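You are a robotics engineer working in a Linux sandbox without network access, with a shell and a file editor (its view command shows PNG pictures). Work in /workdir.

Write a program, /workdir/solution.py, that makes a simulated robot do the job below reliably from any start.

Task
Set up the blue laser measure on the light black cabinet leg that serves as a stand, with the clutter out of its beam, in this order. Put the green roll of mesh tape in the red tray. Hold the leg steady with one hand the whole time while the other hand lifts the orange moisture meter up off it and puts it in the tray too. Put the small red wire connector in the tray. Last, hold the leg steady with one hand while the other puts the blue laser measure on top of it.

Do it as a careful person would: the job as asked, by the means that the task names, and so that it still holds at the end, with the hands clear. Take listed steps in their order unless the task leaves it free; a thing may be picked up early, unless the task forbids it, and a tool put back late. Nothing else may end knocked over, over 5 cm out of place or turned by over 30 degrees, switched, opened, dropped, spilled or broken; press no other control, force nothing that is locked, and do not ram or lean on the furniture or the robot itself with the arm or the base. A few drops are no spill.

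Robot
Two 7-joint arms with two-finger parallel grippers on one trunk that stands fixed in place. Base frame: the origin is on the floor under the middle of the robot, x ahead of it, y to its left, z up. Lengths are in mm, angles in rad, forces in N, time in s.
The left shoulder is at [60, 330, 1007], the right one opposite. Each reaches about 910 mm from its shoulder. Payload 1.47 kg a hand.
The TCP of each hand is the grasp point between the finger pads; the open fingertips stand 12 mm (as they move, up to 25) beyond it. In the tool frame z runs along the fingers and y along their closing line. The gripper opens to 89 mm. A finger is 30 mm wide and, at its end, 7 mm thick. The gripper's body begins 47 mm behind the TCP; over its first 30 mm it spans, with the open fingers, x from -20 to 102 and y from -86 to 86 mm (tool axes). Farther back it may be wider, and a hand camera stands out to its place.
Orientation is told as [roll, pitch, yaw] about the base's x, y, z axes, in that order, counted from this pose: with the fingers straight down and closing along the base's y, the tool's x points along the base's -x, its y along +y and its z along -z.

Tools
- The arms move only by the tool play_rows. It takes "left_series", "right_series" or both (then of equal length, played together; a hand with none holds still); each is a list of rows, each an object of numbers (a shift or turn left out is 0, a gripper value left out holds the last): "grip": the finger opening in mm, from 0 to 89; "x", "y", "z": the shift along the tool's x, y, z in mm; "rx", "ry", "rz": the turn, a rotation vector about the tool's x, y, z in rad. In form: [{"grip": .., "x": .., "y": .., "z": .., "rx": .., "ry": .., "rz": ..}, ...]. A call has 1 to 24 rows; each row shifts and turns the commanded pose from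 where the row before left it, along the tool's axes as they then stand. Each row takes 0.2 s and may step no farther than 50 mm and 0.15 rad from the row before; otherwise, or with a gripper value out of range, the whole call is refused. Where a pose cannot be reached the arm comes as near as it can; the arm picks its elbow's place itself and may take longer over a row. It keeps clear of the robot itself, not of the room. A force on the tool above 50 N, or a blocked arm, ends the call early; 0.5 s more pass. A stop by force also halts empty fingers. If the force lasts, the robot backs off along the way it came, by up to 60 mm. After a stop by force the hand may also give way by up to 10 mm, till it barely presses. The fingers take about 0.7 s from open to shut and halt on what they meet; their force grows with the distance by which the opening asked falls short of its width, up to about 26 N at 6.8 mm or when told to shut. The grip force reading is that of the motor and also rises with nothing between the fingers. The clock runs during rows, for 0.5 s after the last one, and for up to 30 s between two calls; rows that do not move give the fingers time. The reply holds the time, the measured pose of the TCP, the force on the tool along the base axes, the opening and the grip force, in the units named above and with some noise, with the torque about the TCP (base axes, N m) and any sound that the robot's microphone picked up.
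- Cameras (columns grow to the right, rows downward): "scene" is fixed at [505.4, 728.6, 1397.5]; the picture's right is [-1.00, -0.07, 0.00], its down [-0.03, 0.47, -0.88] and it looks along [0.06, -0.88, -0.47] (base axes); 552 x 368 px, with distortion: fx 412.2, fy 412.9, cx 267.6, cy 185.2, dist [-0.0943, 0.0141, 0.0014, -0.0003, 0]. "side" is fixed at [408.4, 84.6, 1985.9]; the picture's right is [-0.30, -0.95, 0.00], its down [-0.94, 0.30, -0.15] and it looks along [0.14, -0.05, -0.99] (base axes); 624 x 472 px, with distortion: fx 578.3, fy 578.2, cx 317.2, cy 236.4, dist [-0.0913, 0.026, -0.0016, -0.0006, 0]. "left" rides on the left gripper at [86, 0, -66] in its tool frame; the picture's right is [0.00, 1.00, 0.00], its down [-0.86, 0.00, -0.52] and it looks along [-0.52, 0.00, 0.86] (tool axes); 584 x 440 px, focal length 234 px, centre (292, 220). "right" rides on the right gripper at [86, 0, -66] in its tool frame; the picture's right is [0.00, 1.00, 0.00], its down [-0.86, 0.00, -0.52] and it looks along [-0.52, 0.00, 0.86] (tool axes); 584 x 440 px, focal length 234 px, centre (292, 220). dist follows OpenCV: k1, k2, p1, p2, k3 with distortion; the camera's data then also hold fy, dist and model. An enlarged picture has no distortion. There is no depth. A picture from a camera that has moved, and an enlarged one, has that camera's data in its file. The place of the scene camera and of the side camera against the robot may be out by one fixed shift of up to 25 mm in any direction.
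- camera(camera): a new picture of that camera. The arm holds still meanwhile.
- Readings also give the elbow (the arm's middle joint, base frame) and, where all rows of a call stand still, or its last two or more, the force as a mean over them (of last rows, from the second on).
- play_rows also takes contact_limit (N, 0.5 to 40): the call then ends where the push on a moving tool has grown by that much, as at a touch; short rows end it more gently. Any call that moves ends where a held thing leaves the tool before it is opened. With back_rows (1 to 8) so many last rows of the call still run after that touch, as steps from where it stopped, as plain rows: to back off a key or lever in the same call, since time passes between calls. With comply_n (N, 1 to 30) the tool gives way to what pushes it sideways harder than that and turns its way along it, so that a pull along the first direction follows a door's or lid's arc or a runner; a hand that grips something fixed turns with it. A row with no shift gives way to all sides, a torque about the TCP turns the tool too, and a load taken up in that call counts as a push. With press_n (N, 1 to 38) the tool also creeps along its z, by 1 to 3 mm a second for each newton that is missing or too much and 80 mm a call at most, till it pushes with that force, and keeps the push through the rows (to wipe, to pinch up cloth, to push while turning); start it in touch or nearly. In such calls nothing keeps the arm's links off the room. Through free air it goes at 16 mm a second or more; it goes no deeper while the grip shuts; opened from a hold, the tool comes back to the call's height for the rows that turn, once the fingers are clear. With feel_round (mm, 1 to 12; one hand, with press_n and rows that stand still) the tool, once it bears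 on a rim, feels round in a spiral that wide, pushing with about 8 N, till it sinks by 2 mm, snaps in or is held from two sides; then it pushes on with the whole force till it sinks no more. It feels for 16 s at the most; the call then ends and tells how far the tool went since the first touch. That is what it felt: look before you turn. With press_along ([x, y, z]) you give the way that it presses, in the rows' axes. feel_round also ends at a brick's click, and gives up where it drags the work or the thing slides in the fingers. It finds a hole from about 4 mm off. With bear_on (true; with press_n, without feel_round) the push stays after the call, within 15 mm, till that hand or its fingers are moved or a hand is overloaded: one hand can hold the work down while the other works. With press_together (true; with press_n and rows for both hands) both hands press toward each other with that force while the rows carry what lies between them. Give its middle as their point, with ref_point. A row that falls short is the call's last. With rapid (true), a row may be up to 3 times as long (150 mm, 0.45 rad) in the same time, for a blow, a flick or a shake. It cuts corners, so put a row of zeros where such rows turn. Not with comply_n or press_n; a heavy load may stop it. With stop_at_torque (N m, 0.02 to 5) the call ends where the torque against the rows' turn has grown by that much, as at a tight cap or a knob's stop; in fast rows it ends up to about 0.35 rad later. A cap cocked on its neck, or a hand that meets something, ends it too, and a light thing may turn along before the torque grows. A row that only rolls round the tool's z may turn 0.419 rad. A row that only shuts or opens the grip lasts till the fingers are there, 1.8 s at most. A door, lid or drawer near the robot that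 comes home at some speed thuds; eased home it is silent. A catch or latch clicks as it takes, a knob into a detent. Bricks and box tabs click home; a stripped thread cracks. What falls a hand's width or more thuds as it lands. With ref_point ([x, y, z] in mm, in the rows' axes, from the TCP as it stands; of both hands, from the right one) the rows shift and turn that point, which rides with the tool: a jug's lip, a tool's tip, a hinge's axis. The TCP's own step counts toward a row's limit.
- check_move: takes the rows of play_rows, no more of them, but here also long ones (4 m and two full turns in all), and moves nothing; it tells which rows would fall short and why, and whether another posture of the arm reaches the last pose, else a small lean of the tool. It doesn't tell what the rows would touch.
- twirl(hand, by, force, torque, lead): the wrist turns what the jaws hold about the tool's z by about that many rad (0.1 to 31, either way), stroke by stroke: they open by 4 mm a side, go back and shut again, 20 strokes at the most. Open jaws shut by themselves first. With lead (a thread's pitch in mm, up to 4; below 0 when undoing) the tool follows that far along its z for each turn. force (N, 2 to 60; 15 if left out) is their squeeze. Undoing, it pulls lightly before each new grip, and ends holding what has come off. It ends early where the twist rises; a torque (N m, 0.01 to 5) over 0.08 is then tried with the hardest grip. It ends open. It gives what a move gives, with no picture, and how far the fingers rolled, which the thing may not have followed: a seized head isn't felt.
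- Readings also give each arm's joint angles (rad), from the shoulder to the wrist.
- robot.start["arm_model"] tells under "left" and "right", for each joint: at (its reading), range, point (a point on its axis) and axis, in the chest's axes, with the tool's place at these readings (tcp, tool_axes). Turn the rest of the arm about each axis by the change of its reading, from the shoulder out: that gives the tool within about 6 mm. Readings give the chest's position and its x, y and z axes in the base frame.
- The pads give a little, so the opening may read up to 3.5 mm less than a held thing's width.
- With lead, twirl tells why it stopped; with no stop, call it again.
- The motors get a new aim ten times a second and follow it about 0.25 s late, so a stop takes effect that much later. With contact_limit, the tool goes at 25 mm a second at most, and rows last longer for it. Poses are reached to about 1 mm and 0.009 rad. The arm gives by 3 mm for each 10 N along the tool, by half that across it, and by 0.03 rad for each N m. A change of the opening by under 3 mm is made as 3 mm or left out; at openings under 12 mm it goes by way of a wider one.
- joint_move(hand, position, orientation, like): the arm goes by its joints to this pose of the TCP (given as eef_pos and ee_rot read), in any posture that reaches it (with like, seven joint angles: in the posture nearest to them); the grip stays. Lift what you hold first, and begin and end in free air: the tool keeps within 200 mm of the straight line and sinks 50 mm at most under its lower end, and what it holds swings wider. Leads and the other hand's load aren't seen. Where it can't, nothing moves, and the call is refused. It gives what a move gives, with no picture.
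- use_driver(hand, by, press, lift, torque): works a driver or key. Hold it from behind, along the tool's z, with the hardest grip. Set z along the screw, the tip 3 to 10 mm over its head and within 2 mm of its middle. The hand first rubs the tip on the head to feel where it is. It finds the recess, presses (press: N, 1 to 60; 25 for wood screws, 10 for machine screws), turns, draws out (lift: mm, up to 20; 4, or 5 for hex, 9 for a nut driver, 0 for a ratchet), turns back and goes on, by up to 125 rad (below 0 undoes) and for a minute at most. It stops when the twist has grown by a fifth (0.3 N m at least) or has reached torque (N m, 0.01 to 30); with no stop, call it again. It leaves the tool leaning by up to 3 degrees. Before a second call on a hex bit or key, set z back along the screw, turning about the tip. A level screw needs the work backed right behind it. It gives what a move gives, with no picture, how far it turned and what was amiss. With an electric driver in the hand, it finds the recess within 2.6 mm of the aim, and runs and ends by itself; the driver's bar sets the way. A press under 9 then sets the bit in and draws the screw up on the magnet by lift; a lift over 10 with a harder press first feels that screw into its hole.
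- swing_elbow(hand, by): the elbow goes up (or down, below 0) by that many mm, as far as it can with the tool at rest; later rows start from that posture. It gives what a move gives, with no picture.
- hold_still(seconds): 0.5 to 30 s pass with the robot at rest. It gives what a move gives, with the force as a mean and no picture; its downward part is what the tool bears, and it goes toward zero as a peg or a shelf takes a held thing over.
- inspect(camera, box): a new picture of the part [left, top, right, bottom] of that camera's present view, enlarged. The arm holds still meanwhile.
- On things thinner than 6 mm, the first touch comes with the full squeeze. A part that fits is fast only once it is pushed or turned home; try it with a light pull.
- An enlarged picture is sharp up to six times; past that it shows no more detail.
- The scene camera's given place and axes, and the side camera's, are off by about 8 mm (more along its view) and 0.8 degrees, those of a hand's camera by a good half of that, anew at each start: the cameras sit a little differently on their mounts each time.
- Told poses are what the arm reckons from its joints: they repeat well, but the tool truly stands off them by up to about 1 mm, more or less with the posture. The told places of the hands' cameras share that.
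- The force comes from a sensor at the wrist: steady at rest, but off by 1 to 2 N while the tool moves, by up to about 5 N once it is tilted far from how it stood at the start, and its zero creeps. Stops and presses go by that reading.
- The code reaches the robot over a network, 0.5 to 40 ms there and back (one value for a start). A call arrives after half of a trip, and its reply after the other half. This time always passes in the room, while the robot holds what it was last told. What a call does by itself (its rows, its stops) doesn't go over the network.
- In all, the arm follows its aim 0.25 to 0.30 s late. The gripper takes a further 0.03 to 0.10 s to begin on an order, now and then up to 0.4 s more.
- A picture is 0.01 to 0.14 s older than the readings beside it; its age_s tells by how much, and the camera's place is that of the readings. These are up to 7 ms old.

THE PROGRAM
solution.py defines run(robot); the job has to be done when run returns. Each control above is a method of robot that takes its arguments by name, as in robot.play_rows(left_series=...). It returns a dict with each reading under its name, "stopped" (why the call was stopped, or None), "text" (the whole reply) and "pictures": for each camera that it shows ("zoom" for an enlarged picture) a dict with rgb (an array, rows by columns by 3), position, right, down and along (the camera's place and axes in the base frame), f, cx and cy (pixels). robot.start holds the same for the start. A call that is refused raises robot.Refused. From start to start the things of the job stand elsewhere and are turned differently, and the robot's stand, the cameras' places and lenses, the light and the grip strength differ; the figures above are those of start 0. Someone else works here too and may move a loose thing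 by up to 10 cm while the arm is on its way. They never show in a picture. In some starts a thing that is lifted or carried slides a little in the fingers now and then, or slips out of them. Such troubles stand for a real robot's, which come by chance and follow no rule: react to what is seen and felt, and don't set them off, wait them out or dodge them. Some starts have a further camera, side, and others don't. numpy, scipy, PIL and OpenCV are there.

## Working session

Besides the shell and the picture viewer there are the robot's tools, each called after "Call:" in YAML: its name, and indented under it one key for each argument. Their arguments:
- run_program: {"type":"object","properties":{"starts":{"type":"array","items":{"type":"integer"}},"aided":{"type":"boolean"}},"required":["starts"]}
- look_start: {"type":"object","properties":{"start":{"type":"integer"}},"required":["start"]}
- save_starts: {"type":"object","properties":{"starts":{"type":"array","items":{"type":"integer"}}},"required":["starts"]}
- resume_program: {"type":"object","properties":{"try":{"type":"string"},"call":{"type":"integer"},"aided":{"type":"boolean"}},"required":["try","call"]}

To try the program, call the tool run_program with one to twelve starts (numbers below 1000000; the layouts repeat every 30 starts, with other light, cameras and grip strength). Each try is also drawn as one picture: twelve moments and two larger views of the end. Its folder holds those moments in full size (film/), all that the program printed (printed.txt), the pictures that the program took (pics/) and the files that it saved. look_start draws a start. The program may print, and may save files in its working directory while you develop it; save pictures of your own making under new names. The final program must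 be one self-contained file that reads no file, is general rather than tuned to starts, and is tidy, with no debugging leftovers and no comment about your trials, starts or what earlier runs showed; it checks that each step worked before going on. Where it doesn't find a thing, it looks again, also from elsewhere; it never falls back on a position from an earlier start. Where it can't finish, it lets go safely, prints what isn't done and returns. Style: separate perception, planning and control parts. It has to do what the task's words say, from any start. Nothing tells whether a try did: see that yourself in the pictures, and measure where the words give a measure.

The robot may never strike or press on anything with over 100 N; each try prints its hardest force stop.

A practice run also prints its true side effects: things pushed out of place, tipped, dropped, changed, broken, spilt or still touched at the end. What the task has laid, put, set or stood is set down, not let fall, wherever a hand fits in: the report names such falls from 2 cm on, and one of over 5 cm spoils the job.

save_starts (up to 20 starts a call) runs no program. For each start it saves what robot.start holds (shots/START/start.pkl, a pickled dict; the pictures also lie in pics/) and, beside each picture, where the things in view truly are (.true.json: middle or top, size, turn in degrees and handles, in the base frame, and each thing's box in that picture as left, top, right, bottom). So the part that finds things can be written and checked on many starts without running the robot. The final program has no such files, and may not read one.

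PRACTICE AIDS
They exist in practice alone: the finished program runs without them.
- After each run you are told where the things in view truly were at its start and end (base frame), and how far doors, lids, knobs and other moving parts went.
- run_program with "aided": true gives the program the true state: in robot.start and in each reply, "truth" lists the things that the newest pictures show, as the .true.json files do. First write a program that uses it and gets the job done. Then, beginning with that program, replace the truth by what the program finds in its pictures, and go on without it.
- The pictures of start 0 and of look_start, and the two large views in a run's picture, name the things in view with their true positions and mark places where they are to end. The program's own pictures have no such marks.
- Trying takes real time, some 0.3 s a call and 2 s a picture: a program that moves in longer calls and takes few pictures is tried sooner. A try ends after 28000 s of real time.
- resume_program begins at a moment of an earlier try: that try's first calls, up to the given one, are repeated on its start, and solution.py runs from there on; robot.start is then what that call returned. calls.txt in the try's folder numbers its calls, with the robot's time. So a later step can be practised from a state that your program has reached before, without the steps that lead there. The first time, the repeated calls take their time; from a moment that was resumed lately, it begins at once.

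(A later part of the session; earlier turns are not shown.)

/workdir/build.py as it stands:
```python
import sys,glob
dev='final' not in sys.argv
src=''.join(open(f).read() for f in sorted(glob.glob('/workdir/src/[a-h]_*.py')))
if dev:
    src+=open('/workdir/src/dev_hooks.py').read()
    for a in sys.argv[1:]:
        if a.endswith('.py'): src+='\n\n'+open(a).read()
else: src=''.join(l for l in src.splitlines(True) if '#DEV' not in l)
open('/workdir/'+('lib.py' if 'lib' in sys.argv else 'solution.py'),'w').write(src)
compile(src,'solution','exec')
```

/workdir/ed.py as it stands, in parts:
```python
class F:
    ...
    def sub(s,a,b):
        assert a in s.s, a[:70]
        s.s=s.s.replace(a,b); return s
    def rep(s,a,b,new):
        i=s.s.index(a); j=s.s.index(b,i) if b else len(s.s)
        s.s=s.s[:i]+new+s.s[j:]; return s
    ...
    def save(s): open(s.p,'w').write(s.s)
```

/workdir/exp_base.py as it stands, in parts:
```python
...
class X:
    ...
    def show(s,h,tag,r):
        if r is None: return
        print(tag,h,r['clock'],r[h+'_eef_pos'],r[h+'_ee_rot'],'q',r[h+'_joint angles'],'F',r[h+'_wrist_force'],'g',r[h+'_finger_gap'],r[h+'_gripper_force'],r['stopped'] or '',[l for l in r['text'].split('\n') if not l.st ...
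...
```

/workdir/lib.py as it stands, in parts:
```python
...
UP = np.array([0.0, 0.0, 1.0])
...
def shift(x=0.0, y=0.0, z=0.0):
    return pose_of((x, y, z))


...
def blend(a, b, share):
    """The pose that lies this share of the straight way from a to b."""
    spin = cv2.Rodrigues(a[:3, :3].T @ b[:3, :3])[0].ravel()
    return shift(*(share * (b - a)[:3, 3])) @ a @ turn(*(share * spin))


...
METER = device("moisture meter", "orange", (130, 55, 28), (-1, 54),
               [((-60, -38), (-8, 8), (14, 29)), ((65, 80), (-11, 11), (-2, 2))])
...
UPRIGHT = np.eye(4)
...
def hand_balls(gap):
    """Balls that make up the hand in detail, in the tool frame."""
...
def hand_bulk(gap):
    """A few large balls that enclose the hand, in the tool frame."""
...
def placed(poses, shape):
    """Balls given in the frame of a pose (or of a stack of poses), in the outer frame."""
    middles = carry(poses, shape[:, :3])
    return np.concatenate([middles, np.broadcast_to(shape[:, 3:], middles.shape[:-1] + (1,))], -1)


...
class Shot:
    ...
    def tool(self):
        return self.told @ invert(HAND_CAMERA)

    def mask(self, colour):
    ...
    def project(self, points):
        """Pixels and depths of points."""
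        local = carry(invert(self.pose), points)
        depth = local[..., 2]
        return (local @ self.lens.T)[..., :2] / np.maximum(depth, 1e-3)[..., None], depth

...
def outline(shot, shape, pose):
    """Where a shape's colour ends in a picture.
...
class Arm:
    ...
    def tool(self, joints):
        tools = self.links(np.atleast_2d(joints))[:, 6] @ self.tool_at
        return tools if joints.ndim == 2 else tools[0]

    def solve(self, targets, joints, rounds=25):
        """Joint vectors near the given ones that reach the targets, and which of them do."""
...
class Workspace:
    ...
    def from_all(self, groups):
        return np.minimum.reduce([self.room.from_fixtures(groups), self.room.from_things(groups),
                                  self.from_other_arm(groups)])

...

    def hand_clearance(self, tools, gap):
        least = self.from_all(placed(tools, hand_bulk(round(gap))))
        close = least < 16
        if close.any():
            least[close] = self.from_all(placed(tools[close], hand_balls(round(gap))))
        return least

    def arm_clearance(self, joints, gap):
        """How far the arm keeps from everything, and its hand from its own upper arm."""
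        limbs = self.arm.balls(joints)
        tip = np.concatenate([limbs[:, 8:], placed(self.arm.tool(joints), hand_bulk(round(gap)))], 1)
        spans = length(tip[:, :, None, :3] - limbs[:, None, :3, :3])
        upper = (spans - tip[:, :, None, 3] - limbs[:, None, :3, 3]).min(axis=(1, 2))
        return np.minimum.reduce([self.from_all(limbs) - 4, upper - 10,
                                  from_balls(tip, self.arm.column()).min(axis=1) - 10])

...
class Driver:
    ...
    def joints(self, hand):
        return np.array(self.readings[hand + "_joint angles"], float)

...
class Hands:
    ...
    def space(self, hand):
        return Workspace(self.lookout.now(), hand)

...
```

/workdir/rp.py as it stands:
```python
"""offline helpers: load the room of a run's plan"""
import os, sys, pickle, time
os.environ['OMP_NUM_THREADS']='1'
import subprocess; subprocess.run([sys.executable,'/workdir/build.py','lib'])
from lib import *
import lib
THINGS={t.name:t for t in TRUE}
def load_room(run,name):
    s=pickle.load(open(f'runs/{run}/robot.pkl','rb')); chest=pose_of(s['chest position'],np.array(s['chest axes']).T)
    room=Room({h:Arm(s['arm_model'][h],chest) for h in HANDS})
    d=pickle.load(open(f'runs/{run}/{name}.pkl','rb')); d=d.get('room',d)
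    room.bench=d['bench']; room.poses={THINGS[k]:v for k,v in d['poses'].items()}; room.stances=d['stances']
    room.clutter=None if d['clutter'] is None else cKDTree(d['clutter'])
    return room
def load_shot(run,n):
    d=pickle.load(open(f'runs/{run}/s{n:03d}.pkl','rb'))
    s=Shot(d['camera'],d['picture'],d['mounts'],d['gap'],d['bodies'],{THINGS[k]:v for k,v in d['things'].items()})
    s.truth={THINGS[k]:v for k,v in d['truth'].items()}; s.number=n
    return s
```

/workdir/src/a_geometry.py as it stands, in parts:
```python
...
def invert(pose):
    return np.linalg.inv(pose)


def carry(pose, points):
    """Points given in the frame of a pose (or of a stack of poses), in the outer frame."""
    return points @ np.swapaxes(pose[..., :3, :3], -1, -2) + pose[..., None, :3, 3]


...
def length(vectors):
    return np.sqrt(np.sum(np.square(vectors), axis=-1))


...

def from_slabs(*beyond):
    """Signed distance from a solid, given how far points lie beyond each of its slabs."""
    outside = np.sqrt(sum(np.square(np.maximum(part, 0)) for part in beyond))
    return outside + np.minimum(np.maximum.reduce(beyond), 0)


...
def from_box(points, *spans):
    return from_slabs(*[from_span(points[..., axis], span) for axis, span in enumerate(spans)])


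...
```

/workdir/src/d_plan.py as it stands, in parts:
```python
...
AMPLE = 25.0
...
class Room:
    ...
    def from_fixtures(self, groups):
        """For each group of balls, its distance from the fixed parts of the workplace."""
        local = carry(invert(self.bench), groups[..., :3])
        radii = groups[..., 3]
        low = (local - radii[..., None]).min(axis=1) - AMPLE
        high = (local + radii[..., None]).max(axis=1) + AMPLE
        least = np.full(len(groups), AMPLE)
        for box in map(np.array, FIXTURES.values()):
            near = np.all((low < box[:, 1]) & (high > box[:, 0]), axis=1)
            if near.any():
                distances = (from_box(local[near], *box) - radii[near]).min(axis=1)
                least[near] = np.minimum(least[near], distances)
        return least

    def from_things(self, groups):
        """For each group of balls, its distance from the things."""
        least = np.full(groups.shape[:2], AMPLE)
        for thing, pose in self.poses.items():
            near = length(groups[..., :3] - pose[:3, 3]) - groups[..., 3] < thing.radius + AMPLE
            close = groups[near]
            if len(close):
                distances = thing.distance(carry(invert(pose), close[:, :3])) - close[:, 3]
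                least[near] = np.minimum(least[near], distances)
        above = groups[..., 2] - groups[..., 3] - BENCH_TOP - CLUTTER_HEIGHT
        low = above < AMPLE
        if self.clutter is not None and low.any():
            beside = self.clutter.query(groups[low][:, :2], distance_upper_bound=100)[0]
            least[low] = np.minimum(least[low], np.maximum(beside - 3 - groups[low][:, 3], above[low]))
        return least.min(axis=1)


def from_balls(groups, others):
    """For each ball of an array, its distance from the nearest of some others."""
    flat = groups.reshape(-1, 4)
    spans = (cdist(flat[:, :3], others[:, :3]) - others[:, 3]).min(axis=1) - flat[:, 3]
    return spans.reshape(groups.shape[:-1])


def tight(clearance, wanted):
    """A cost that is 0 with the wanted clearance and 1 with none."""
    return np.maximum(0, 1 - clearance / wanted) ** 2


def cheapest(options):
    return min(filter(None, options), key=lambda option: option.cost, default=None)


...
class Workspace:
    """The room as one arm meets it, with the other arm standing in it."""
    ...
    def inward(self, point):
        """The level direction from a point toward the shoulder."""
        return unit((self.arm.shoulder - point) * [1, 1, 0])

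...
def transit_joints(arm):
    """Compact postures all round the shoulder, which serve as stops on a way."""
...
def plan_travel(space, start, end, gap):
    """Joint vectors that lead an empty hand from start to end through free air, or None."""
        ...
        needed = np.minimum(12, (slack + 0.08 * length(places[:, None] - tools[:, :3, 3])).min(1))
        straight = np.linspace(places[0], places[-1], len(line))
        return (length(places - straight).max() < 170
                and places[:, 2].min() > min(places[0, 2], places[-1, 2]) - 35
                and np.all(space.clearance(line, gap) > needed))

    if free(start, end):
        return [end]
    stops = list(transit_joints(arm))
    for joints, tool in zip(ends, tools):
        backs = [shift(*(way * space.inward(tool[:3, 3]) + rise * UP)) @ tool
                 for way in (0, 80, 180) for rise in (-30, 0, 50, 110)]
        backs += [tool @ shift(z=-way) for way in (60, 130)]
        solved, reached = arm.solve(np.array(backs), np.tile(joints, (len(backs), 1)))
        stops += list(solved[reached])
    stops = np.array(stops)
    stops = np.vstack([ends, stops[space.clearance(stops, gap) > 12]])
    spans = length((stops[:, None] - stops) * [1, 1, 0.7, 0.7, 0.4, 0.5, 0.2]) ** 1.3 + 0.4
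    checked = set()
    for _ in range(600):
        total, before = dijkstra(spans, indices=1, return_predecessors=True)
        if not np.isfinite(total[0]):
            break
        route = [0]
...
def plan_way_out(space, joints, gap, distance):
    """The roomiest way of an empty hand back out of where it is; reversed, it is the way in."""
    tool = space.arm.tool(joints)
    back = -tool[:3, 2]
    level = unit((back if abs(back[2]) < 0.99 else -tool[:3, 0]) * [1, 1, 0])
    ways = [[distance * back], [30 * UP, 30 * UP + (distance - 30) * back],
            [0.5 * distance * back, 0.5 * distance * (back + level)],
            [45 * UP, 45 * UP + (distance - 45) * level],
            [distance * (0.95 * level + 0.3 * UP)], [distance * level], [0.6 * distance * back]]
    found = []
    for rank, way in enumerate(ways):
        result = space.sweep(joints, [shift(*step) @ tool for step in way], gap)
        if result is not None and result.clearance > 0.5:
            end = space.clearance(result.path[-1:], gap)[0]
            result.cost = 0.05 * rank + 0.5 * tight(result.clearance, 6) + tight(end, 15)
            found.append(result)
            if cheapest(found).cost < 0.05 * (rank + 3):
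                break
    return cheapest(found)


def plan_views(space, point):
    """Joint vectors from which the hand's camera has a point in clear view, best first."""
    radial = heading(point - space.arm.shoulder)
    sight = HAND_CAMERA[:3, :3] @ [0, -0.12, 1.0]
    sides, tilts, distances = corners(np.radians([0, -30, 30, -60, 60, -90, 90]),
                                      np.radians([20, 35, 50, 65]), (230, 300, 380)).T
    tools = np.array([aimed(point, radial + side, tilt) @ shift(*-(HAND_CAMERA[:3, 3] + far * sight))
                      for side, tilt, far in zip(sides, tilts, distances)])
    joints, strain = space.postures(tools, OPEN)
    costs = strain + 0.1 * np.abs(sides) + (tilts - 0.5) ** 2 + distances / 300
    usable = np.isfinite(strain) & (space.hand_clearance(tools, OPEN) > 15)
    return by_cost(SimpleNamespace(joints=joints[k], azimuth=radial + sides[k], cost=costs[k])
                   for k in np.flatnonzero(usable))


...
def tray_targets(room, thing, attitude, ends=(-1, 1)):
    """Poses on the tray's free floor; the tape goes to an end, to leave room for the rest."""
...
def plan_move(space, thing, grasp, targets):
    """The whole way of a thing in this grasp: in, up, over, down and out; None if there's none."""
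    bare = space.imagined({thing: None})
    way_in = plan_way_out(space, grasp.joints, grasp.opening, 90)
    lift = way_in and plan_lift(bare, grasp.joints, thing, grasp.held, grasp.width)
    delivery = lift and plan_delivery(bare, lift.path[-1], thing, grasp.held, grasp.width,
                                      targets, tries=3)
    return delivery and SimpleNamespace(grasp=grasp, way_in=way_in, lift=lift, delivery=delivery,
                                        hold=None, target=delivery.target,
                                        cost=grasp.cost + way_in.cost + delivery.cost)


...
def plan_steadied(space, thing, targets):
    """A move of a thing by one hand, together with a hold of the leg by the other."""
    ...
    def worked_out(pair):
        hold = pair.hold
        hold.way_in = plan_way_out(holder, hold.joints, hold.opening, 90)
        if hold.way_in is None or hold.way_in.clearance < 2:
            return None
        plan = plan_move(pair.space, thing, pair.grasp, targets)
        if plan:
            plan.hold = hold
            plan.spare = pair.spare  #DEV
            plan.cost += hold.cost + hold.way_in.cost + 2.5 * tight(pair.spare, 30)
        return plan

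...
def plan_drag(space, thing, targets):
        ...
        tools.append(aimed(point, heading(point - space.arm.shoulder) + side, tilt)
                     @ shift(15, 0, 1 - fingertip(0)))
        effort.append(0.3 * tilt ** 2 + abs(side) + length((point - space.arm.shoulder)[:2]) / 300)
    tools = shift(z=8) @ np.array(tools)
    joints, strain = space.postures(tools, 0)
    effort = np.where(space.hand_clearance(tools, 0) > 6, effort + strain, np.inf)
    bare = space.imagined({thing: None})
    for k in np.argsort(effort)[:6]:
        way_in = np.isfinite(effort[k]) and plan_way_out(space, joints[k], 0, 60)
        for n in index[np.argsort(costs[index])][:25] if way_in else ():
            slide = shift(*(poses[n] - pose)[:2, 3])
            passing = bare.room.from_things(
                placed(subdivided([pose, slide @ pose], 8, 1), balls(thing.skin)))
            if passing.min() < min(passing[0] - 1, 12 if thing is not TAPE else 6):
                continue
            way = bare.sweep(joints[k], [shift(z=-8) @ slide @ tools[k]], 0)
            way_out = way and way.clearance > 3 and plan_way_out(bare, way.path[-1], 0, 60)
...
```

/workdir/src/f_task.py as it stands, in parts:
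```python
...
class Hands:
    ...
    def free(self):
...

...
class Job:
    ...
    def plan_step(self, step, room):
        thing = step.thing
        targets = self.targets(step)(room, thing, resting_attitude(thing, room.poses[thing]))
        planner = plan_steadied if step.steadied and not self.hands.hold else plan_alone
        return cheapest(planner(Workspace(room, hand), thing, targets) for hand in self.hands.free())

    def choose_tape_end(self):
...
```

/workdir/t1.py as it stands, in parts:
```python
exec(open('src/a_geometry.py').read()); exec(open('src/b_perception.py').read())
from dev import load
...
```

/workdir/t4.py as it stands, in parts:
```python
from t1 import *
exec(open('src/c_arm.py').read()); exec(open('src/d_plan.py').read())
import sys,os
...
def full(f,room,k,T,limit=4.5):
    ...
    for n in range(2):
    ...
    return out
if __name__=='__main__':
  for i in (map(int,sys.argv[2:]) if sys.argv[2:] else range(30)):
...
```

```bash
cd /workdir && python - <<'EOF'
from ed import F
F('d_plan.py').rep('''    stops = list(transit_joints(arm))''','''    stops = np.array(stops)''','''    wishes = [(blend(*tools, share), (0, 60), (0, 60), (0.25, 0.5, 0.75)) for share in (0.25, 0.5, 0.75)]
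    wishes += [(tools[k], (0, 80, 180), (-30, 0, 50, 110), (k, 0.25 + 0.5 * k)) for k in (0, 1)]
    wishes += [(tools[k] @ shift(z=-way), (0,), (0,), (k,)) for k in (0, 1) for way in (60, 130)]
    goals, seeds = map(np.array, zip(*[
        (shift(*(way * space.inward(tool[:3, 3]) + rise * UP)) @ tool, start + share * (end - start))
        for tool, *spans in wishes for way, rise, share in itertools.product(*spans)]))
    solved, reached = arm.solve(goals, seeds)
    stops = np.vstack([transit_joints(arm), solved[reached]])
''').save()
EOF
cat ed.py; sed -n '/^def plan_travel/,/^def plan_way_out/p' src/d_plan.py
```

```text
class F:
    def __init__(s,p): s.p='/workdir/src/'+p; s.s=open(s.p).read()
    def sub(s,a,b):
        assert a in s.s, a[:70]
        s.s=s.s.replace(a,b); return s
    def rep(s,a,b,new):
        i=s.s.index(a); j=s.s.index(b,i) if b else len(s.s)
        s.s=s.s[:i]+new+s.s[j:]; return s
    def add(s,t): s.s+=t; return s
    def save(s): open(s.p,'w').write(s.s)
def plan_travel(space, start, end, gap):
    """Joint vectors that lead an empty hand from start to end through free air, or None."""
    arm = space.arm
    ends = np.array([start, end])
    tools = arm.tool(ends)
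    slack = np.minimum(space.clearance(ends, gap) - 1.5, 12)

    def free(a, b):
        line = np.linspace(a, b, int(np.abs(b - a).max() / 0.035) + 2)
        places = arm.tool(line)[:, :3, 3]
        needed = np.minimum(12, (slack + 0.08 * length(places[:, None] - tools[:, :3, 3])).min(1))
        straight = np.linspace(places[0], places[-1], len(line))
        return (length(places - straight).max() < 170
                and places[:, 2].min() > min(places[0, 2], places[-1, 2]) - 35
                and np.all(space.clearance(line, gap) > needed))

    if free(start, end):
        return [end]
    wishes = [(blend(*tools, share), (0, 60), (0, 60), (0.25, 0.5, 0.75)) for share in (0.25, 0.5, 0.75)]
    wishes += [(tools[k], (0, 80, 180), (-30, 0, 50, 110), (k, 0.25 + 0.5 * k)) for k in (0, 1)]
    wishes += [(tools[k] @ shift(z=-way), (0,), (0,), (k,)) for k in (0, 1) for way in (60, 130)]
    goals, seeds = map(np.array, zip(*[
        (shift(*(way * space.inward(tool[:3, 3]) + rise * UP)) @ tool, start + share * (end - start))
        for tool, *spans in wishes for way, rise, share in itertools.product(*spans)]))
    solved, reached = arm.solve(goals, seeds)
    stops = np.vstack([transit_joints(arm), solved[reached]])
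    stops = np.array(stops)
    stops = np.vstack([ends, stops[space.clearance(stops, gap) > 12]])
    spans = length((stops[:, None] - stops) * [1, 1, 0.7, 0.7, 0.4, 0.5, 0.2]) ** 1.3 + 0.4
    checked = set()
    for _ in range(600):
        total, before = dijkstra(spans, indices=1, return_predecessors=True)
        if not np.isfinite(total[0]):
            break
        route = [0]
        while route[-1] != 1:
            route.append(before[route[-1]])
        for a, b in zip(route, route[1:]):
            if (a, b) not in checked and not free(stops[a], stops[b]):
                spans[a, b] = spans[b, a] = 0
                break
            checked.add((a, b))
        else:
            return list(stops[route[1:]])
    return None


def plan_way_out(space, joints, gap, distance):
```

```bash
cd /workdir && python - <<'EOF'
from ed import F
F('d_plan.py').sub('''    stops = np.array(stops)
''','').save()
EOF
cat > q1.py <<'EOF'
from rp import *
import cProfile,pstats
room=load_room('013_start2','p02')
pr=cProfile.Profile(); pr.enable()
t0=time.time()
p=plan_steadied(Workspace(room,'right'),METER,tray_targets(room,METER,UPRIGHT)); print(time.time()-t0)
p2=plan_steadied(Workspace(room,'left'),METER,tray_targets(room,METER,UPRIGHT)); print(time.time()-t0, p2 and p2.cost)
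h=p.hold; sp=Workspace(room,'left'); np.set_printoptions(precision=2)
print(plan_travel(sp,room.stances['left'][0],h.way_in.path[-1],78)); print(time.time()-t0)
pr.disable(); pstats.Stats(pr).sort_stats('cumtime').print_stats(38)
EOF
python q1.py | cut -c1-150
```

```text
12.079434156417847
26.770226001739502 4.397041167887529
[array([-1.4 , -0.29,  0.98,  2.31,  1.41,  1.49, -1.76]), array([-1.16,  1.67,  1.59,  1.84, -0.38,  0.89, -1.35])]
26.91607975959778
         3494322 function calls (3493707 primitive calls) in 26.912 seconds

   Ordered by: cumulative time
   List reduced from 407 to 38 due to restriction <38>

   ncalls  tottime  percall  cumtime  percall filename:lineno(function)
        2    0.000    0.000   25.826   12.913 /workdir/lib.py:1540(plan_steadied)
        2    0.004    0.002   19.118    9.559 /workdir/lib.py:1475(plan_options)
      188    0.155    0.001   18.625    0.099 /workdir/lib.py:1359(plan_releases)
     1116    0.030    0.000   17.343    0.016 /workdir/lib.py:1009(hand_clearance)
     2849    0.021    0.000   17.263    0.006 /workdir/lib.py:1002(from_all)
     3729    1.479    0.000   10.079    0.003 /workdir/lib.py:959(from_balls)
   160406    8.486    0.000    8.486    0.000 {method 'reduce' of 'numpy.ufunc' objects}
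     2851    3.159    0.001    7.487    0.003 /workdir/lib.py:942(from_things)
     2918    0.041    0.000    7.226    0.002 /workdir/lib.py:995(from_other_arm)
    19196    0.024    0.000    4.896    0.000 {method 'min' of 'numpy.ndarray' objects}
     3729    4.652    0.001    4.652    0.001 {built-in method scipy.spatial._distance_pybind.cdist_euclidean}
        2    0.025    0.013    4.007    2.003 /workdir/lib.py:1513(pair_up)
     2853    0.593    0.000    3.248    0.001 /workdir/lib.py:928(from_fixtures)
    22593    0.359    0.000    2.692    0.000 /workdir/lib.py:69(length)
     1067    0.488    0.000    2.166    0.002 /workdir/lib.py:802(solve)
      901    0.026    0.000    2.158    0.002 /workdir/lib.py:1029(postures)
        2    0.000    0.000    1.794    0.897 /workdir/lib.py:1502(first_few)
     82/2    0.000    0.000    1.794    0.897 /workdir/lib.py:971(cheapest)
   348/26    0.000    0.000    1.794    0.069 {built-in method builtins.min}
       18    0.000    0.000    1.794    0.100 /workdir/lib.py:1544(worked_out)
      344    0.021    0.000    1.684    0.005 /workdir/lib.py:834(reach)
    32033    1.592    0.000    1.654    0.000 /workdir/lib.py:56(carry)
     8341    0.037    0.000    1.337    0.000 /workdir/lib.py:162(from_box)
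       16    0.000    0.000    1.301    0.081 /workdir/lib.py:1490(plan_move)
      231    0.003    0.000    1.265    0.005 /workdir/lib.py:1043(sweep)
       43    0.004    0.000    1.129    0.026 /workdir/lib.py:1121(plan_way_out)
    12008    0.270    0.000    1.046    0.000 /workdir/lib.py:152(from_slabs)
    20725    0.305    0.000    1.040    0.000 /workdir/lib.py:321(placed)
        4    0.000    0.000    0.957    0.239 /workdir/lib.py:1453(plan_delivery)
        2    0.015    0.007    0.938    0.469 /workdir/lib.py:1294(tray_targets)
        2    0.006    0.003    0.904    0.452 /workdir/lib.py:1257(plan_holds)
    11890    0.010    0.000    0.883    0.000 {method 'max' of 'numpy.ndarray' objects}
     2244    0.029    0.000    0.697    0.000 /workdir/lib.py:225(<lambda>)
```

```bash
cd /workdir && python - <<'EOF'
from ed import F
F('a_geometry.py').sub('''    return np.sqrt(np.sum(np.square(vectors), axis=-1))''','''    return np.sqrt(np.einsum("...i,...i", vectors, vectors))''').sub('''    outside = np.sqrt(sum(np.square(np.maximum(part, 0)) for part in beyond))
    return outside + np.minimum(np.maximum.reduce(beyond), 0)''','''    outside = np.sqrt(sum(np.square(np.maximum(part, 0)) for part in beyond))
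    return outside + np.minimum(functools.reduce(np.maximum, beyond), 0)''').save()
F('d_plan.py').rep('def from_balls','def tight','''def from_balls(groups, others, farthest=60.0):
    """For each ball of an array, its distance from the nearest of some others, up to a limit."""
    flat = groups.reshape(-1, 4)
    spans = np.full(len(flat), farthest)
    low, high = bounds(flat)
    others = others[from_box(others, *zip(low, high)) - others[:, 3] < farthest]
    if len(others):
        near = from_box(flat, *zip(*bounds(others))) - flat[:, 3] < farthest
        gaps = (cdist(others[:, :3], flat[near, :3]) - others[:, 3:]).min(axis=0) - flat[near, 3]
        spans[near] = np.minimum(gaps, farthest)
    return spans.reshape(groups.shape[:-1])


''').rep('''        local = carry(invert(self.bench), groups[..., :3])
        radii''','''        least = np.full(len(groups), AMPLE)
        for box''','''        local = np.concatenate([carry(invert(self.bench), groups[..., :3]), groups[..., 3:]], -1)
        low, high = bounds(local)
''').sub('''            near = np.all((low < box[:, 1]) & (high > box[:, 0]), axis=1)
            if near.any():
                distances = (from_box(local[near], *box) - radii[near]).min(axis=1)
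''','''            near = np.all((low < box[:, 1] + AMPLE) & (high > box[:, 0] - AMPLE), axis=1)
            if near.any():
                distances = (from_box(local[near], *box) - local[near, :, 3]).min(axis=1)
''').sub('''        for thing, pose in self.poses.items():
            near = length(groups[..., :3] - pose[:3, 3]) - groups[..., 3] < thing.radius + AMPLE
            close = groups[near]
''','''        spans = list(zip(*bounds(groups.reshape(-1, 4))))
        for thing, pose in self.poses.items():
            if from_box(pose[:3, 3], *spans) > thing.radius + AMPLE:
                continue
            near = length(groups[..., :3] - pose[:3, 3]) - groups[..., 3] < thing.radius + AMPLE
            close = groups[near]
''').save()
F('a_geometry.py').sub('''def from_slabs(''','''def bounds(group):
    """The low and the high corner of the box round a group of balls (or a stack of groups)."""
    *middles, radii = np.ascontiguousarray(np.moveaxis(group, -1, 0))
    return (np.stack([(values - radii).min(axis=-1, initial=1e6) for values in middles], -1),
            np.stack([(values + radii).max(axis=-1, initial=-1e6) for values in middles], -1))


def from_slabs(''').save()
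EOF
python q1.py | cut -c1-150 | head -32
```

```text
6.883379220962524
15.800472259521484 4.397041167887499
[array([-1.4 , -0.29,  0.98,  2.31,  1.41,  1.49, -1.76]), array([-1.16,  1.67,  1.59,  1.84, -0.38,  0.89, -1.35])]
15.946481943130493
         4300788 function calls (4300173 primitive calls) in 15.943 seconds

   Ordered by: cumulative time
   List reduced from 408 to 38 due to restriction <38>

   ncalls  tottime  percall  cumtime  percall filename:lineno(function)
        2    0.000    0.000   14.890    7.445 /workdir/lib.py:1554(plan_steadied)
        2    0.004    0.002   10.750    5.375 /workdir/lib.py:1489(plan_options)
      188    0.135    0.001   10.270    0.055 /workdir/lib.py:1373(plan_releases)
     2849    0.023    0.000    8.613    0.003 /workdir/lib.py:1016(from_all)
     1116    0.025    0.000    8.601    0.008 /workdir/lib.py:1023(hand_clearance)
     2851    2.894    0.001    6.089    0.002 /workdir/lib.py:947(from_things)
      901    0.023    0.000    2.312    0.003 /workdir/lib.py:1043(postures)
     1066    0.486    0.000    2.191    0.002 /workdir/lib.py:809(solve)
     2853    0.596    0.000    2.018    0.001 /workdir/lib.py:935(from_fixtures)
    27824    0.095    0.000    1.849    0.000 /workdir/lib.py:169(from_box)
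        2    0.000    0.000    1.826    0.913 /workdir/lib.py:1516(first_few)
     82/2    0.000    0.000    1.826    0.913 /workdir/lib.py:985(cheapest)
   348/26    0.001    0.000    1.826    0.070 {built-in method builtins.min}
       18    0.000    0.000    1.826    0.101 /workdir/lib.py:1558(worked_out)
    32033    1.722    0.000    1.786    0.000 /workdir/lib.py:56(carry)
     3729    0.386    0.000    1.767    0.000 /workdir/lib.py:967(from_balls)
      344    0.018    0.000    1.714    0.005 /workdir/lib.py:841(reach)
        2    0.020    0.010    1.665    0.832 /workdir/lib.py:1527(pair_up)
       16    0.000    0.000    1.333    0.083 /workdir/lib.py:1504(plan_move)
    10360    0.353    0.000    1.323    0.000 /workdir/lib.py:152(bounds)
      231    0.003    0.000    1.322    0.006 /workdir/lib.py:1057(sweep)
    31491    0.365    0.000    1.266    0.000 /workdir/lib.py:159(from_slabs)
```

```bash
cd /workdir && python - <<'EOF'
from ed import F
F('d_plan.py').rep('''    def hand_clearance''','''    def arm_clearance''','''    def hand_clearance(self, tools, gap):
        """How far the hand keeps from everything; the detailed model is used only where needed."""
        least = self.from_all(placed(tools, hand_bulk(round(gap))))
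        doubtful = np.flatnonzero(least < 16)
        for stride in (11, 1) if len(doubtful) > 30 else (1,):
            if len(doubtful):
                least[doubtful] = self.from_all(placed(tools[doubtful], hand_balls(round(gap))[::stride]))
                doubtful = doubtful[least[doubtful] > -1]
        return least

''').save()
EOF
python q1.py | cut -c1-150 | head -26; python -c "
from lib import *
print(len(hand_balls(60)),len(hand_bulk(60)))"
```

```text
5.906145095825195
13.741423606872559 4.397041167887499
[array([-1.4 , -0.29,  0.98,  2.31,  1.41,  1.49, -1.76]), array([-1.16,  1.67,  1.59,  1.84, -0.38,  0.89, -1.35])]
13.889521360397339
         4796178 function calls (4795563 primitive calls) in 13.886 seconds

   Ordered by: cumulative time
   List reduced from 408 to 38 due to restriction <38>

   ncalls  tottime  percall  cumtime  percall filename:lineno(function)
        2    0.001    0.001   12.831    6.416 /workdir/lib.py:1557(plan_steadied)
        2    0.003    0.002    8.413    4.207 /workdir/lib.py:1492(plan_options)
      188    0.102    0.001    7.962    0.042 /workdir/lib.py:1376(plan_releases)
     3690    0.022    0.000    6.726    0.002 /workdir/lib.py:1016(from_all)
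     1116    0.044    0.000    6.535    0.006 /workdir/lib.py:1023(hand_clearance)
     3692    1.847    0.001    4.420    0.001 /workdir/lib.py:947(from_things)
      901    0.018    0.000    2.340    0.003 /workdir/lib.py:1046(postures)
     1066    0.481    0.000    2.267    0.002 /workdir/lib.py:809(solve)
        2    0.000    0.000    1.857    0.928 /workdir/lib.py:1519(first_few)
   348/26    0.000    0.000    1.857    0.071 {built-in method builtins.min}
     82/2    0.000    0.000    1.857    0.928 /workdir/lib.py:985(cheapest)
       18    0.000    0.000    1.857    0.103 /workdir/lib.py:1561(worked_out)
     3694    0.569    0.000    1.820    0.000 /workdir/lib.py:935(from_fixtures)
      344    0.017    0.000    1.758    0.005 /workdir/lib.py:841(reach)
     4570    0.374    0.000    1.752    0.000 /workdir/lib.py:967(from_balls)
        2    0.021    0.010    1.729    0.865 /workdir/lib.py:1530(pair_up)
155 19
```

```bash
cd /workdir && python - <<'EOF'
from ed import F
F('d_plan.py').sub('''    way_in = plan_way_out(space, grasp.joints, grasp.opening, 90)
    lift''','''    way_in = plan_way_in(space, grasp.joints, grasp.opening, 90)
    lift''').sub('''        hold.way_in = plan_way_out(holder, hold.joints, hold.opening, 90)''','''        hold.way_in = plan_way_in(holder, hold.joints, hold.opening, 90)''').sub('''and plan_way_out(space, joints[k], 0, 60)''','''and plan_way_in(space, joints[k], 0, 60)''').sub('''def plan_views(''','''def plan_way_in(space, joints, gap, distance):
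    """A way out, taken in reverse, whose outer end the arm can get to from where it stands."""
    way = plan_way_out(space, joints, gap, distance)
    start = space.room.stances[space.hand][0]
    return way if way and plan_travel(space, start, way.path[-1], gap) else None


def plan_views(''').sub('''    """The roomiest way of an empty hand back out of where it is; reversed, it is the way in."""''','''    """The roomiest way of an empty hand back out of where it is."""''').save()
F('f_task.py').sub('''        return cheapest(planner(Workspace(room, hand), thing, targets) for hand in self.hands.free())
''','''        middle = (room.poses[thing] + room.poses[step.goal])[:3, 3] / 2
        best = None
        for hand in sorted(self.hands.free(), key=lambda h: length(middle - room.arms[h].shoulder)):
            best = cheapest([best, planner(Workspace(room, hand), thing, targets)])
            if best and best.cost < (4.2 if best.hold else 2.5):
                break
        return best
''').save()
EOF
python build.py
```

```text
(no output)
```

Call:
run_program:
  starts: [2,0]
  aided: true

```text
start 2: the program ran to its end; ended at 358 s after 190 calls; force stops 0; side effects: none; picture: runs/014_start2/film.png
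truly, at the start (base frame, mm): mesh tape middle [659.0, -287.0, 915.0], turned 67.0 degrees; punch list tray top [450.0, -97.0, 894.0], turned -45.0 degrees; cabinet leg middle [627.0, 80.0, 940.0], turned -135.0 degrees; moisture meter middle [622.0, 75.0, 1004.0], turned -135.0 degrees; wire connector middle [713.0, 37.0, 903.0], turned -157.0 degrees; laser measure middle [695.0, 231.0, 905.0], turned -87.0 degrees; moisture meter power switch middle [663.0, 116.0, 1025.0], turned to -0.0 degrees (shut 0.0, open 50.0); punch list tray middle [450.0, -97.0, 920.0], turned -45.0 degrees
truly, at the end (base frame, mm): mesh tape middle [415.0, -70.0, 919.0], turned 76.0 degrees; cabinet leg middle [627.0, 79.0, 940.0], turned -136.0 degrees; moisture meter middle [502.0, -159.0, 908.0], turned -143.0 degrees; wire connector middle [417.0, -62.0, 907.0], turned 135.0 degrees; laser measure middle [628.0, 79.0, 1005.0], turned -100.0 degrees
truly, parts that move: moisture meter power switch turns from 0 (shut) to 50 (open) degrees: -0 at the start, -0 to -0 on the way, -0 at the end; laser measure measure key slides from 0 (shut) to 4 (open) mm: -0 at the start, -0 to -0 on the way, -0 at the end; laser measure power switch turns from 0 (shut) to 50 (open) degrees: 0 at the start, 0 to 0 on the way, -0 at the end
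Trying again to put the mesh tape in the red tray: there is no way to set the mesh tape down

start 0: the program ran to its end; ended at 565 s after 310 calls; force stops 0; side effects: none; picture: runs/014_start0/film.png
truly, at the start (base frame, mm): mesh tape middle [691.0, -322.0, 915.0], turned -83.0 degrees; punch list tray top [529.0, -105.0, 894.0], turned -45.0 degrees; cabinet leg middle [706.0, 72.0, 940.0], turned -135.0 degrees; moisture meter middle [700.0, 67.0, 1004.0], turned -135.0 degrees; wire connector middle [601.0, 47.0, 903.0], turned 110.0 degrees; laser measure middle [735.0, 214.0, 905.0], turned -9.0 degrees; moisture meter power switch middle [741.0, 108.0, 1025.0], turned to -0.0 degrees (shut 0.0, open 50.0); punch list tray middle [529.0, -105.0, 920.0], turned -45.0 degrees
truly, at the end (base frame, mm): mesh tape middle [691.0, -322.0, 915.0], turned -83.0 degrees; punch list tray top [529.0, -105.0, 894.0], turned -45.0 degrees; cabinet leg middle [706.0, 72.0, 940.0], turned -135.0 degrees; moisture meter middle [700.0, 67.0, 1004.0], turned -135.0 degrees; wire connector middle [601.0, 47.0, 903.0], turned 110.0 degrees; laser measure middle [735.0, 214.0, 905.0], turned -9.0 degrees; punch list tray middle [529.0, -105.0, 920.0], turned -45.0 degrees; green cord middle [846.0, -77.0, 894.0]
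truly, parts that move: moisture meter power switch turns from 0 (shut) to 50 (open) degrees: -0 at the start, -0 to -0 on the way, -0 at the end; laser measure power switch turns from 0 (shut) to 50 (open) degrees: 0 at the start, 0 to 0 on the way, 0 at the end; laser measure measure key slides from 0 (shut) to 4 (open) mm: -0 at the start, -0 to -0 on the way, -0 at the end
Trying again to put the mesh tape in the red tray: the mesh tape is not where it was
Trying again to put the mesh tape in the red tray: the mesh tape is not where it was
Trying again to put the mesh tape in the red tray: the mesh tape is not where it was
Trying again to put the mesh tape in the red tray: the mesh tape is not where it was
Trying again to put the mesh tape in the red tray: the mesh tape is not where it was
Trying again to put the mesh tape in the red tray: the mesh tape is not where it was
Trying again to put the mesh tape in the red tray: the mesh tape is not where it was
Trying again to put the mesh tape in the red tray: the mesh tape is not where it was
Trying again to put the mesh tape in the red tray: the mesh tape is not where it was
Stopping: it went wrong too often
Not done: put the mesh tape in the red tray
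Not done: put the moisture meter in the red tray
Not done: put the wire connector in the red tray
Not done: put the laser measure on the cabinet leg
```

```bash
cd /workdir; grep -v "  fit \|  > " runs/014_start2/trace.txt | cut -c1-200 | head -70; echo; grep "tape" runs/014_start0/trace.txt | cut -c1-170 | head -24
```

```text
  0.0|   1 bench [258.2 -73.7] -135.00 {'scene': array([-10.1,   9.6,   2.1,  -0.2,  -0. ,   0.1]), 'right': array([ 2.6,  3.4,  5.6, -0.4, -0.7, -0.3]), 'left': array([ 4.4,  2.1,  1.1, -0.6, -0.1,  
 26.5|   4 bench [256.1 -73.4] -135.00 {'scene': array([-4.2, 10.8, -2.7, -0.3, -0.1, -0.1]), 'right': array([ 1.3,  3.8,  4.8, -0.1,  0.2, -0.2]), 'left': array([ 5.6,  1.7, -3.2, -0.2,  0.3, -0.1]),
 26.5|   4       spot connector l7,l8,r9,r10 [711.7  36.3 903. ] 0 up 1 sup 0.97 view 1.00 moved - err [-1.3 -0.7 -0. ]
 26.5|   4 clutter 966 [-484.  288.] [-252.  540.]
 26.5|  77 tape end {-1: np.float64(5.579322453349647), 1: np.float64(5.311926223222643)}
 26.5|  77 ===== mesh tape
 26.5|  77       spot tape s11,s12 none
 59.5|  77       spot tape r13 [ 658.3 -287.4  915. ] 0 up 1 sup 0.94 view 1.00 moved - err [-0.7 -0.4  0. ]
 62.2| 102 PLAN 1 r 1.6(g0.6 t12 x53 o28|d0.9 sh0 cl4) None
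100.4| 103 gripped mesh tape 45.30 46
101.5| 103 in hand mesh tape 0.71 0.53 1 [ 0.  -0.6 -9.9] [-1.  -1.3 -3.2] s17 err [-0.9  0.1  1.8]
101.5| 109 SETBACK there is no way to set the mesh tape down
101.5| 109 in hand mesh tape 0.86 0.54 1 [ 2.2  0.6 -2.9] [1.  0.8 2.5] s18 err [-0.6  1.  -0.4]
101.5| 109 delivery 0.45 short 0 cl 16.89 [ 648.6 -297.5  915. ]
111.9| 109 in hand mesh tape 0.84 0.54 1 [-0.  0. -0.] [ 0.   0.1 -0.2] s19 err [ 0.3  0.4 -0.4]
115.2| 109 set down True [0.1 1.  0.6]
121.9| 109       spot tape r20 [ 648.6 -297.6  915. ] 0 up 1 sup 0.95 view 1.00 moved - err [-0.4 -0.6  0. ]
123.9| 109       spot tape s21,s22 none
126.0| 109       spot tape r23 [ 648.8 -297.7  915. ] -0 up 1 sup 0.94 view 1.00 moved - err [-0.2 -0.7  0. ]
128.0| 131 PLAN 2 r 1.6(g0.6 t12 x53 o28|d0.9 sh0 cl4) None
163.1| 132 gripped mesh tape 45.50 46
164.2| 132 in hand mesh tape 0.78 0.46 1 [ 0.5 -0.1  0.6] [ 0.7 -0.8 -2.6] s27 err [-0.6  0.1 -0. ]
164.2| 132 delivery 0.86 short 0 cl 4.32 [414.  -68.6 919. ]
170.8| 132 in hand mesh tape 0.78 0.51 1 [ 2.7  1.1 -3. ] [-1.6  8.9  2.9] s28 err [-0.7  0.1 -0.9]
170.8| 132 delivery 0.33 short 0 cl 12.78 [414.7 -69.2 919. ]
173.5| 132 in hand mesh tape 0.68 0.50 1 [ 0.3 -0.3  0.2] [-0.1  0.2  1.1] s29 err [-0.4  0.4 -0.2]
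177.6| 132 set down True [-0.6 -0.5  0.8]
188.1| 132 ===== moisture meter
188.1| 139 PLAN 3 r 4.0(g1.4 t24 x49 o28|d1.7 sh0 cl2) hold 0.7 spare 49 slope 11
224.3| 140 gripped moisture meter 54.70 55
225.4| 140 in hand moisture meter 0.91 0.65 1 [ 0.4  0.1 -1.3] [-0.1 -0.7 -0.1] s39 err [-0.7  0.2 -1.8]
225.4| 141 delivery 1.58 short 0 cl 2.68 [ 507.8 -153.3  908. ]
231.9| 141 in hand moisture meter 0.94 0.83 1 [ 0.1  0.1 -3.1] [-0.2 -4.1  0.1] s40 err [-0.1  0.1 -1.1]
231.9| 141 delivery 1.51 short 0 cl 1.38 [ 506.9 -154.8  908. ]
236.4| 141 in hand moisture meter 0.92 0.83 1 [0. 0. 0.] [-0. -0. -0.] s41 err [ 0.1 -1.  -0.4]
241.3| 141 set down True [ 0.3 -0.4  0. ]
253.0| 141       spot meter l43 none
259.6| 142 ===== wire connector
259.6| 145 PLAN 4 l 2.3(g0.7 t15 x22 o28|d1.6 sh0 cl5) None
277.3| 146 gripped wire connector 14.70 15
278.4| 146 delivery 1.56 short 0 cl 5.04 [412.5 -65.9 907. ]
285.5| 146       spot measure l50 none
285.5| 146 delivery 1.69 short 0 cl 4.50 [416.  -63.7 907. ]
290.8| 146 set down True [ 0.2 -0.8  7.3]
299.2| 146 ===== laser measure
299.2| 149 PLAN 5 l 2.7(g1.2 t24 x45 o28|d0.5 sh0 cl12) hold 0.7 spare 21 slope 11
327.6| 150 gripped laser measure 55.20 55
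328.8| 150 in hand laser measure 0.96 0.95 1 [-0.4 -0.4 -1. ] [-0.6  0.8 -0.1] s60 err [-0.5  0.1 -0.6]
328.8| 150 delivery 0.49 short 0 cl 10.90 [ 627.1   79.5 1005. ]
334.3| 150 in hand laser measure 0.95 0.78 1 [ 0.5  0.3 -1.8] [0.3 2.1 0.3] s61 err [-0.6 -0.4 -2.6]
338.4| 150 set down True [ 0.1 -0.7 -1.8]

 27.7|   4       fit tape l7,l8,r9,r10 [ 690.9 -321.4  915. ] -0 up 1 sup 0.75 view 0.20 moved 0.33 err [-0.1  0.6 -0. ]
 27.7|  60 tape end {-1: np.float64(7.329354934426412), 1: np.float64(7.304864964962739)}
 27.7|  60 ===== mesh tape
 27.7|  60       fit tape s11,s12 [ 691.  -321.2  915. ] -0 up 1 sup 0.23 view 1.00 moved 0.29 err [ 0.   0.8 -0. ]
 27.7|  60       spot tape s11,s12 none
 60.6|  60       spot tape r13 [ 691.8 -321.   915. ] -0 up 1 sup 0.95 view 1.00 moved - err [0.8 1.  0. ]
 60.6|  60       fit tape r13 [ 691.8 -321.1  915. ] -0 up 1 sup 0.95 view 1.00 moved 0.01 err [0.8 0.9 0. ]
 82.3|  74       fit tape r14 [ 692.4 -322.1  915. ] 0 up 1 sup 0.99 view 0.93 moved 1.26 err [ 1.4 -0.1  0. ]
 84.6|  74       fit tape r15 [ 692.2 -322.4  915. ] 0 up 1 sup 0.57 view 0.85 moved 0.35 err [ 1.2 -0.4  0. ]
 87.0|  74       fit tape r16 [ 691.6 -322.5  915. ] 0 up 1 sup 0.30 view 0.55 moved 0.60 err [ 0.6 -0.5  0. ]
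 87.0|  74       spot tape r16 none
 87.0|  74 SETBACK the mesh tape is not where it was
 89.6|  74       spot tape s17,s18 none
 95.7|  75       spot tape l19 none
102.7|  75       spot tape r20 none
110.3|  75       spot tape l21 none
114.8|  75       spot tape r22 none
118.3|  75       spot tape r23 [ 691.8 -321.9  915. ] -0 up 1 sup 0.83 view 1.00 moved - err [0.8 0.1 0. ]
118.3|  75       fit tape r23 [ 691.8 -321.9  915. ] -0 up 1 sup 0.83 view 1.00 moved 0.02 err [0.8 0.1 0. ]
120.6|  75       fit tape s24,s25 [ 691.2 -321.6  915. ] -0 up 1 sup 0.23 view 1.00 moved 0.63 err [0.2 0.4 0. ]
120.6|  75       spot tape s24,s25 none
123.4|  75       spot tape r26 [ 691.9 -321.2  915. ] -0 up 1 sup 0.94 view 1.00 moved - err [0.9 0.8 0. ]
123.4|  75       fit tape r26 [ 691.9 -321.2  915. ] -0 up 1 sup 0.94 view 1.00 moved 0.01 err [0.9 0.8 0. ]
142.9|  88       fit tape r27 [ 692.4 -322.3  915. ] -0 up 1 sup 0.99 view 0.93 moved 1.25 err [ 1.4 -0.3  0. ]
```

View /workdir/runs/014_start2/film.png

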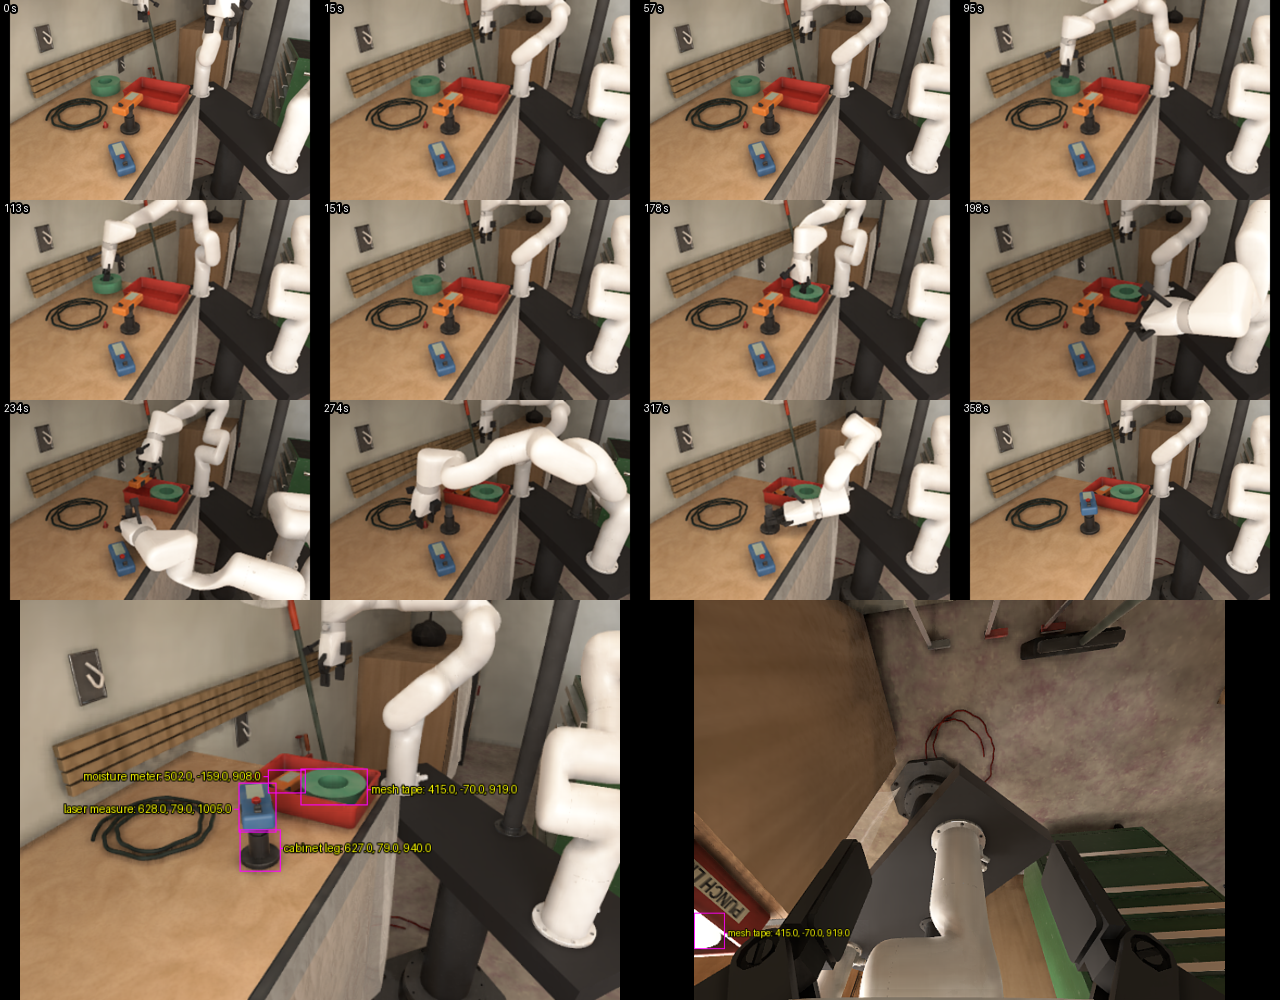

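```bash
cd /workdir && ls -l --time-style=full-iso runs/014_start2/{robot.pkl,trace.txt,film.png} runs/014_start0/{robot.pkl,trace.txt,film.png} | cut -c25-; ls runs/014_start2/s*.pkl | wc -l; ls runs/014_start0/s*.pkl | wc -l
cat > show.py <<'EOF'
"""show.py RUN n n n ...: pictures with the believed outlines"""
from rp import *
def drawn(s,things=None,scale=1):
    im=(s.rgb*255).astype(np.uint8)[...,::-1].copy()
    im=cv2.resize(im,None,fx=scale,fy=scale,interpolation=cv2.INTER_CUBIC)
    for t,p in (things or s.things).items():
        pts,_,_=outline(s,t,p)
        if len(pts):
            for u in s.project(carry(p,pts))[0][::2]:
                if np.all(np.abs(u)<5000): cv2.circle(im,tuple(int(round(x)) for x in (u+.5)*scale-.5),1,(255,0,255),-1)
    cv2.putText(im,'%s %d'%(s.camera,s.number),(5,15),0,0.5,(0,255,255),1)
    return im
def sheet(ims,cols,out='v/show.png'):
    h=max(i.shape[0] for i in ims); w=max(i.shape[1] for i in ims)
    S=np.zeros((h*((len(ims)+cols-1)//cols),w*cols,3),np.uint8)
    for k,i in enumerate(ims): S[k//cols*h:k//cols*h+i.shape[0],k%cols*w:k%cols*w+i.shape[1]]=i
    cv2.imwrite(out,S)
if __name__=='__main__':
    ims=[]
    for a in sys.argv[2:]:
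        n,_,c=a.partition(':'); s=load_shot(sys.argv[1],int(n))
        if c: ims.append(np.repeat((s.mask(c.replace('_',' '))*255).astype(np.uint8)[...,None],3,2))
        else: ims.append(drawn(s))
    sheet(ims,3 if len(ims)>4 else 2)
EOF
python show.py 014_start0 11 12 15 16 20 22 11:green 12:green 16:green
```

```text
 1417780 1970-01-01 00:00:00.000000000 +0000 runs/014_start0/film.png
    1894 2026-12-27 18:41:17.798354275 +0000 runs/014_start0/robot.pkl
   40205 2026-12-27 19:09:00.572052484 +0000 runs/014_start0/trace.txt
 1505052 1970-01-01 00:00:00.000000000 +0000 runs/014_start2/film.png
    1894 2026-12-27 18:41:17.996093244 +0000 runs/014_start2/robot.pkl
   28293 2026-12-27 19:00:26.624752650 +0000 runs/014_start2/trace.txt
63
120
```

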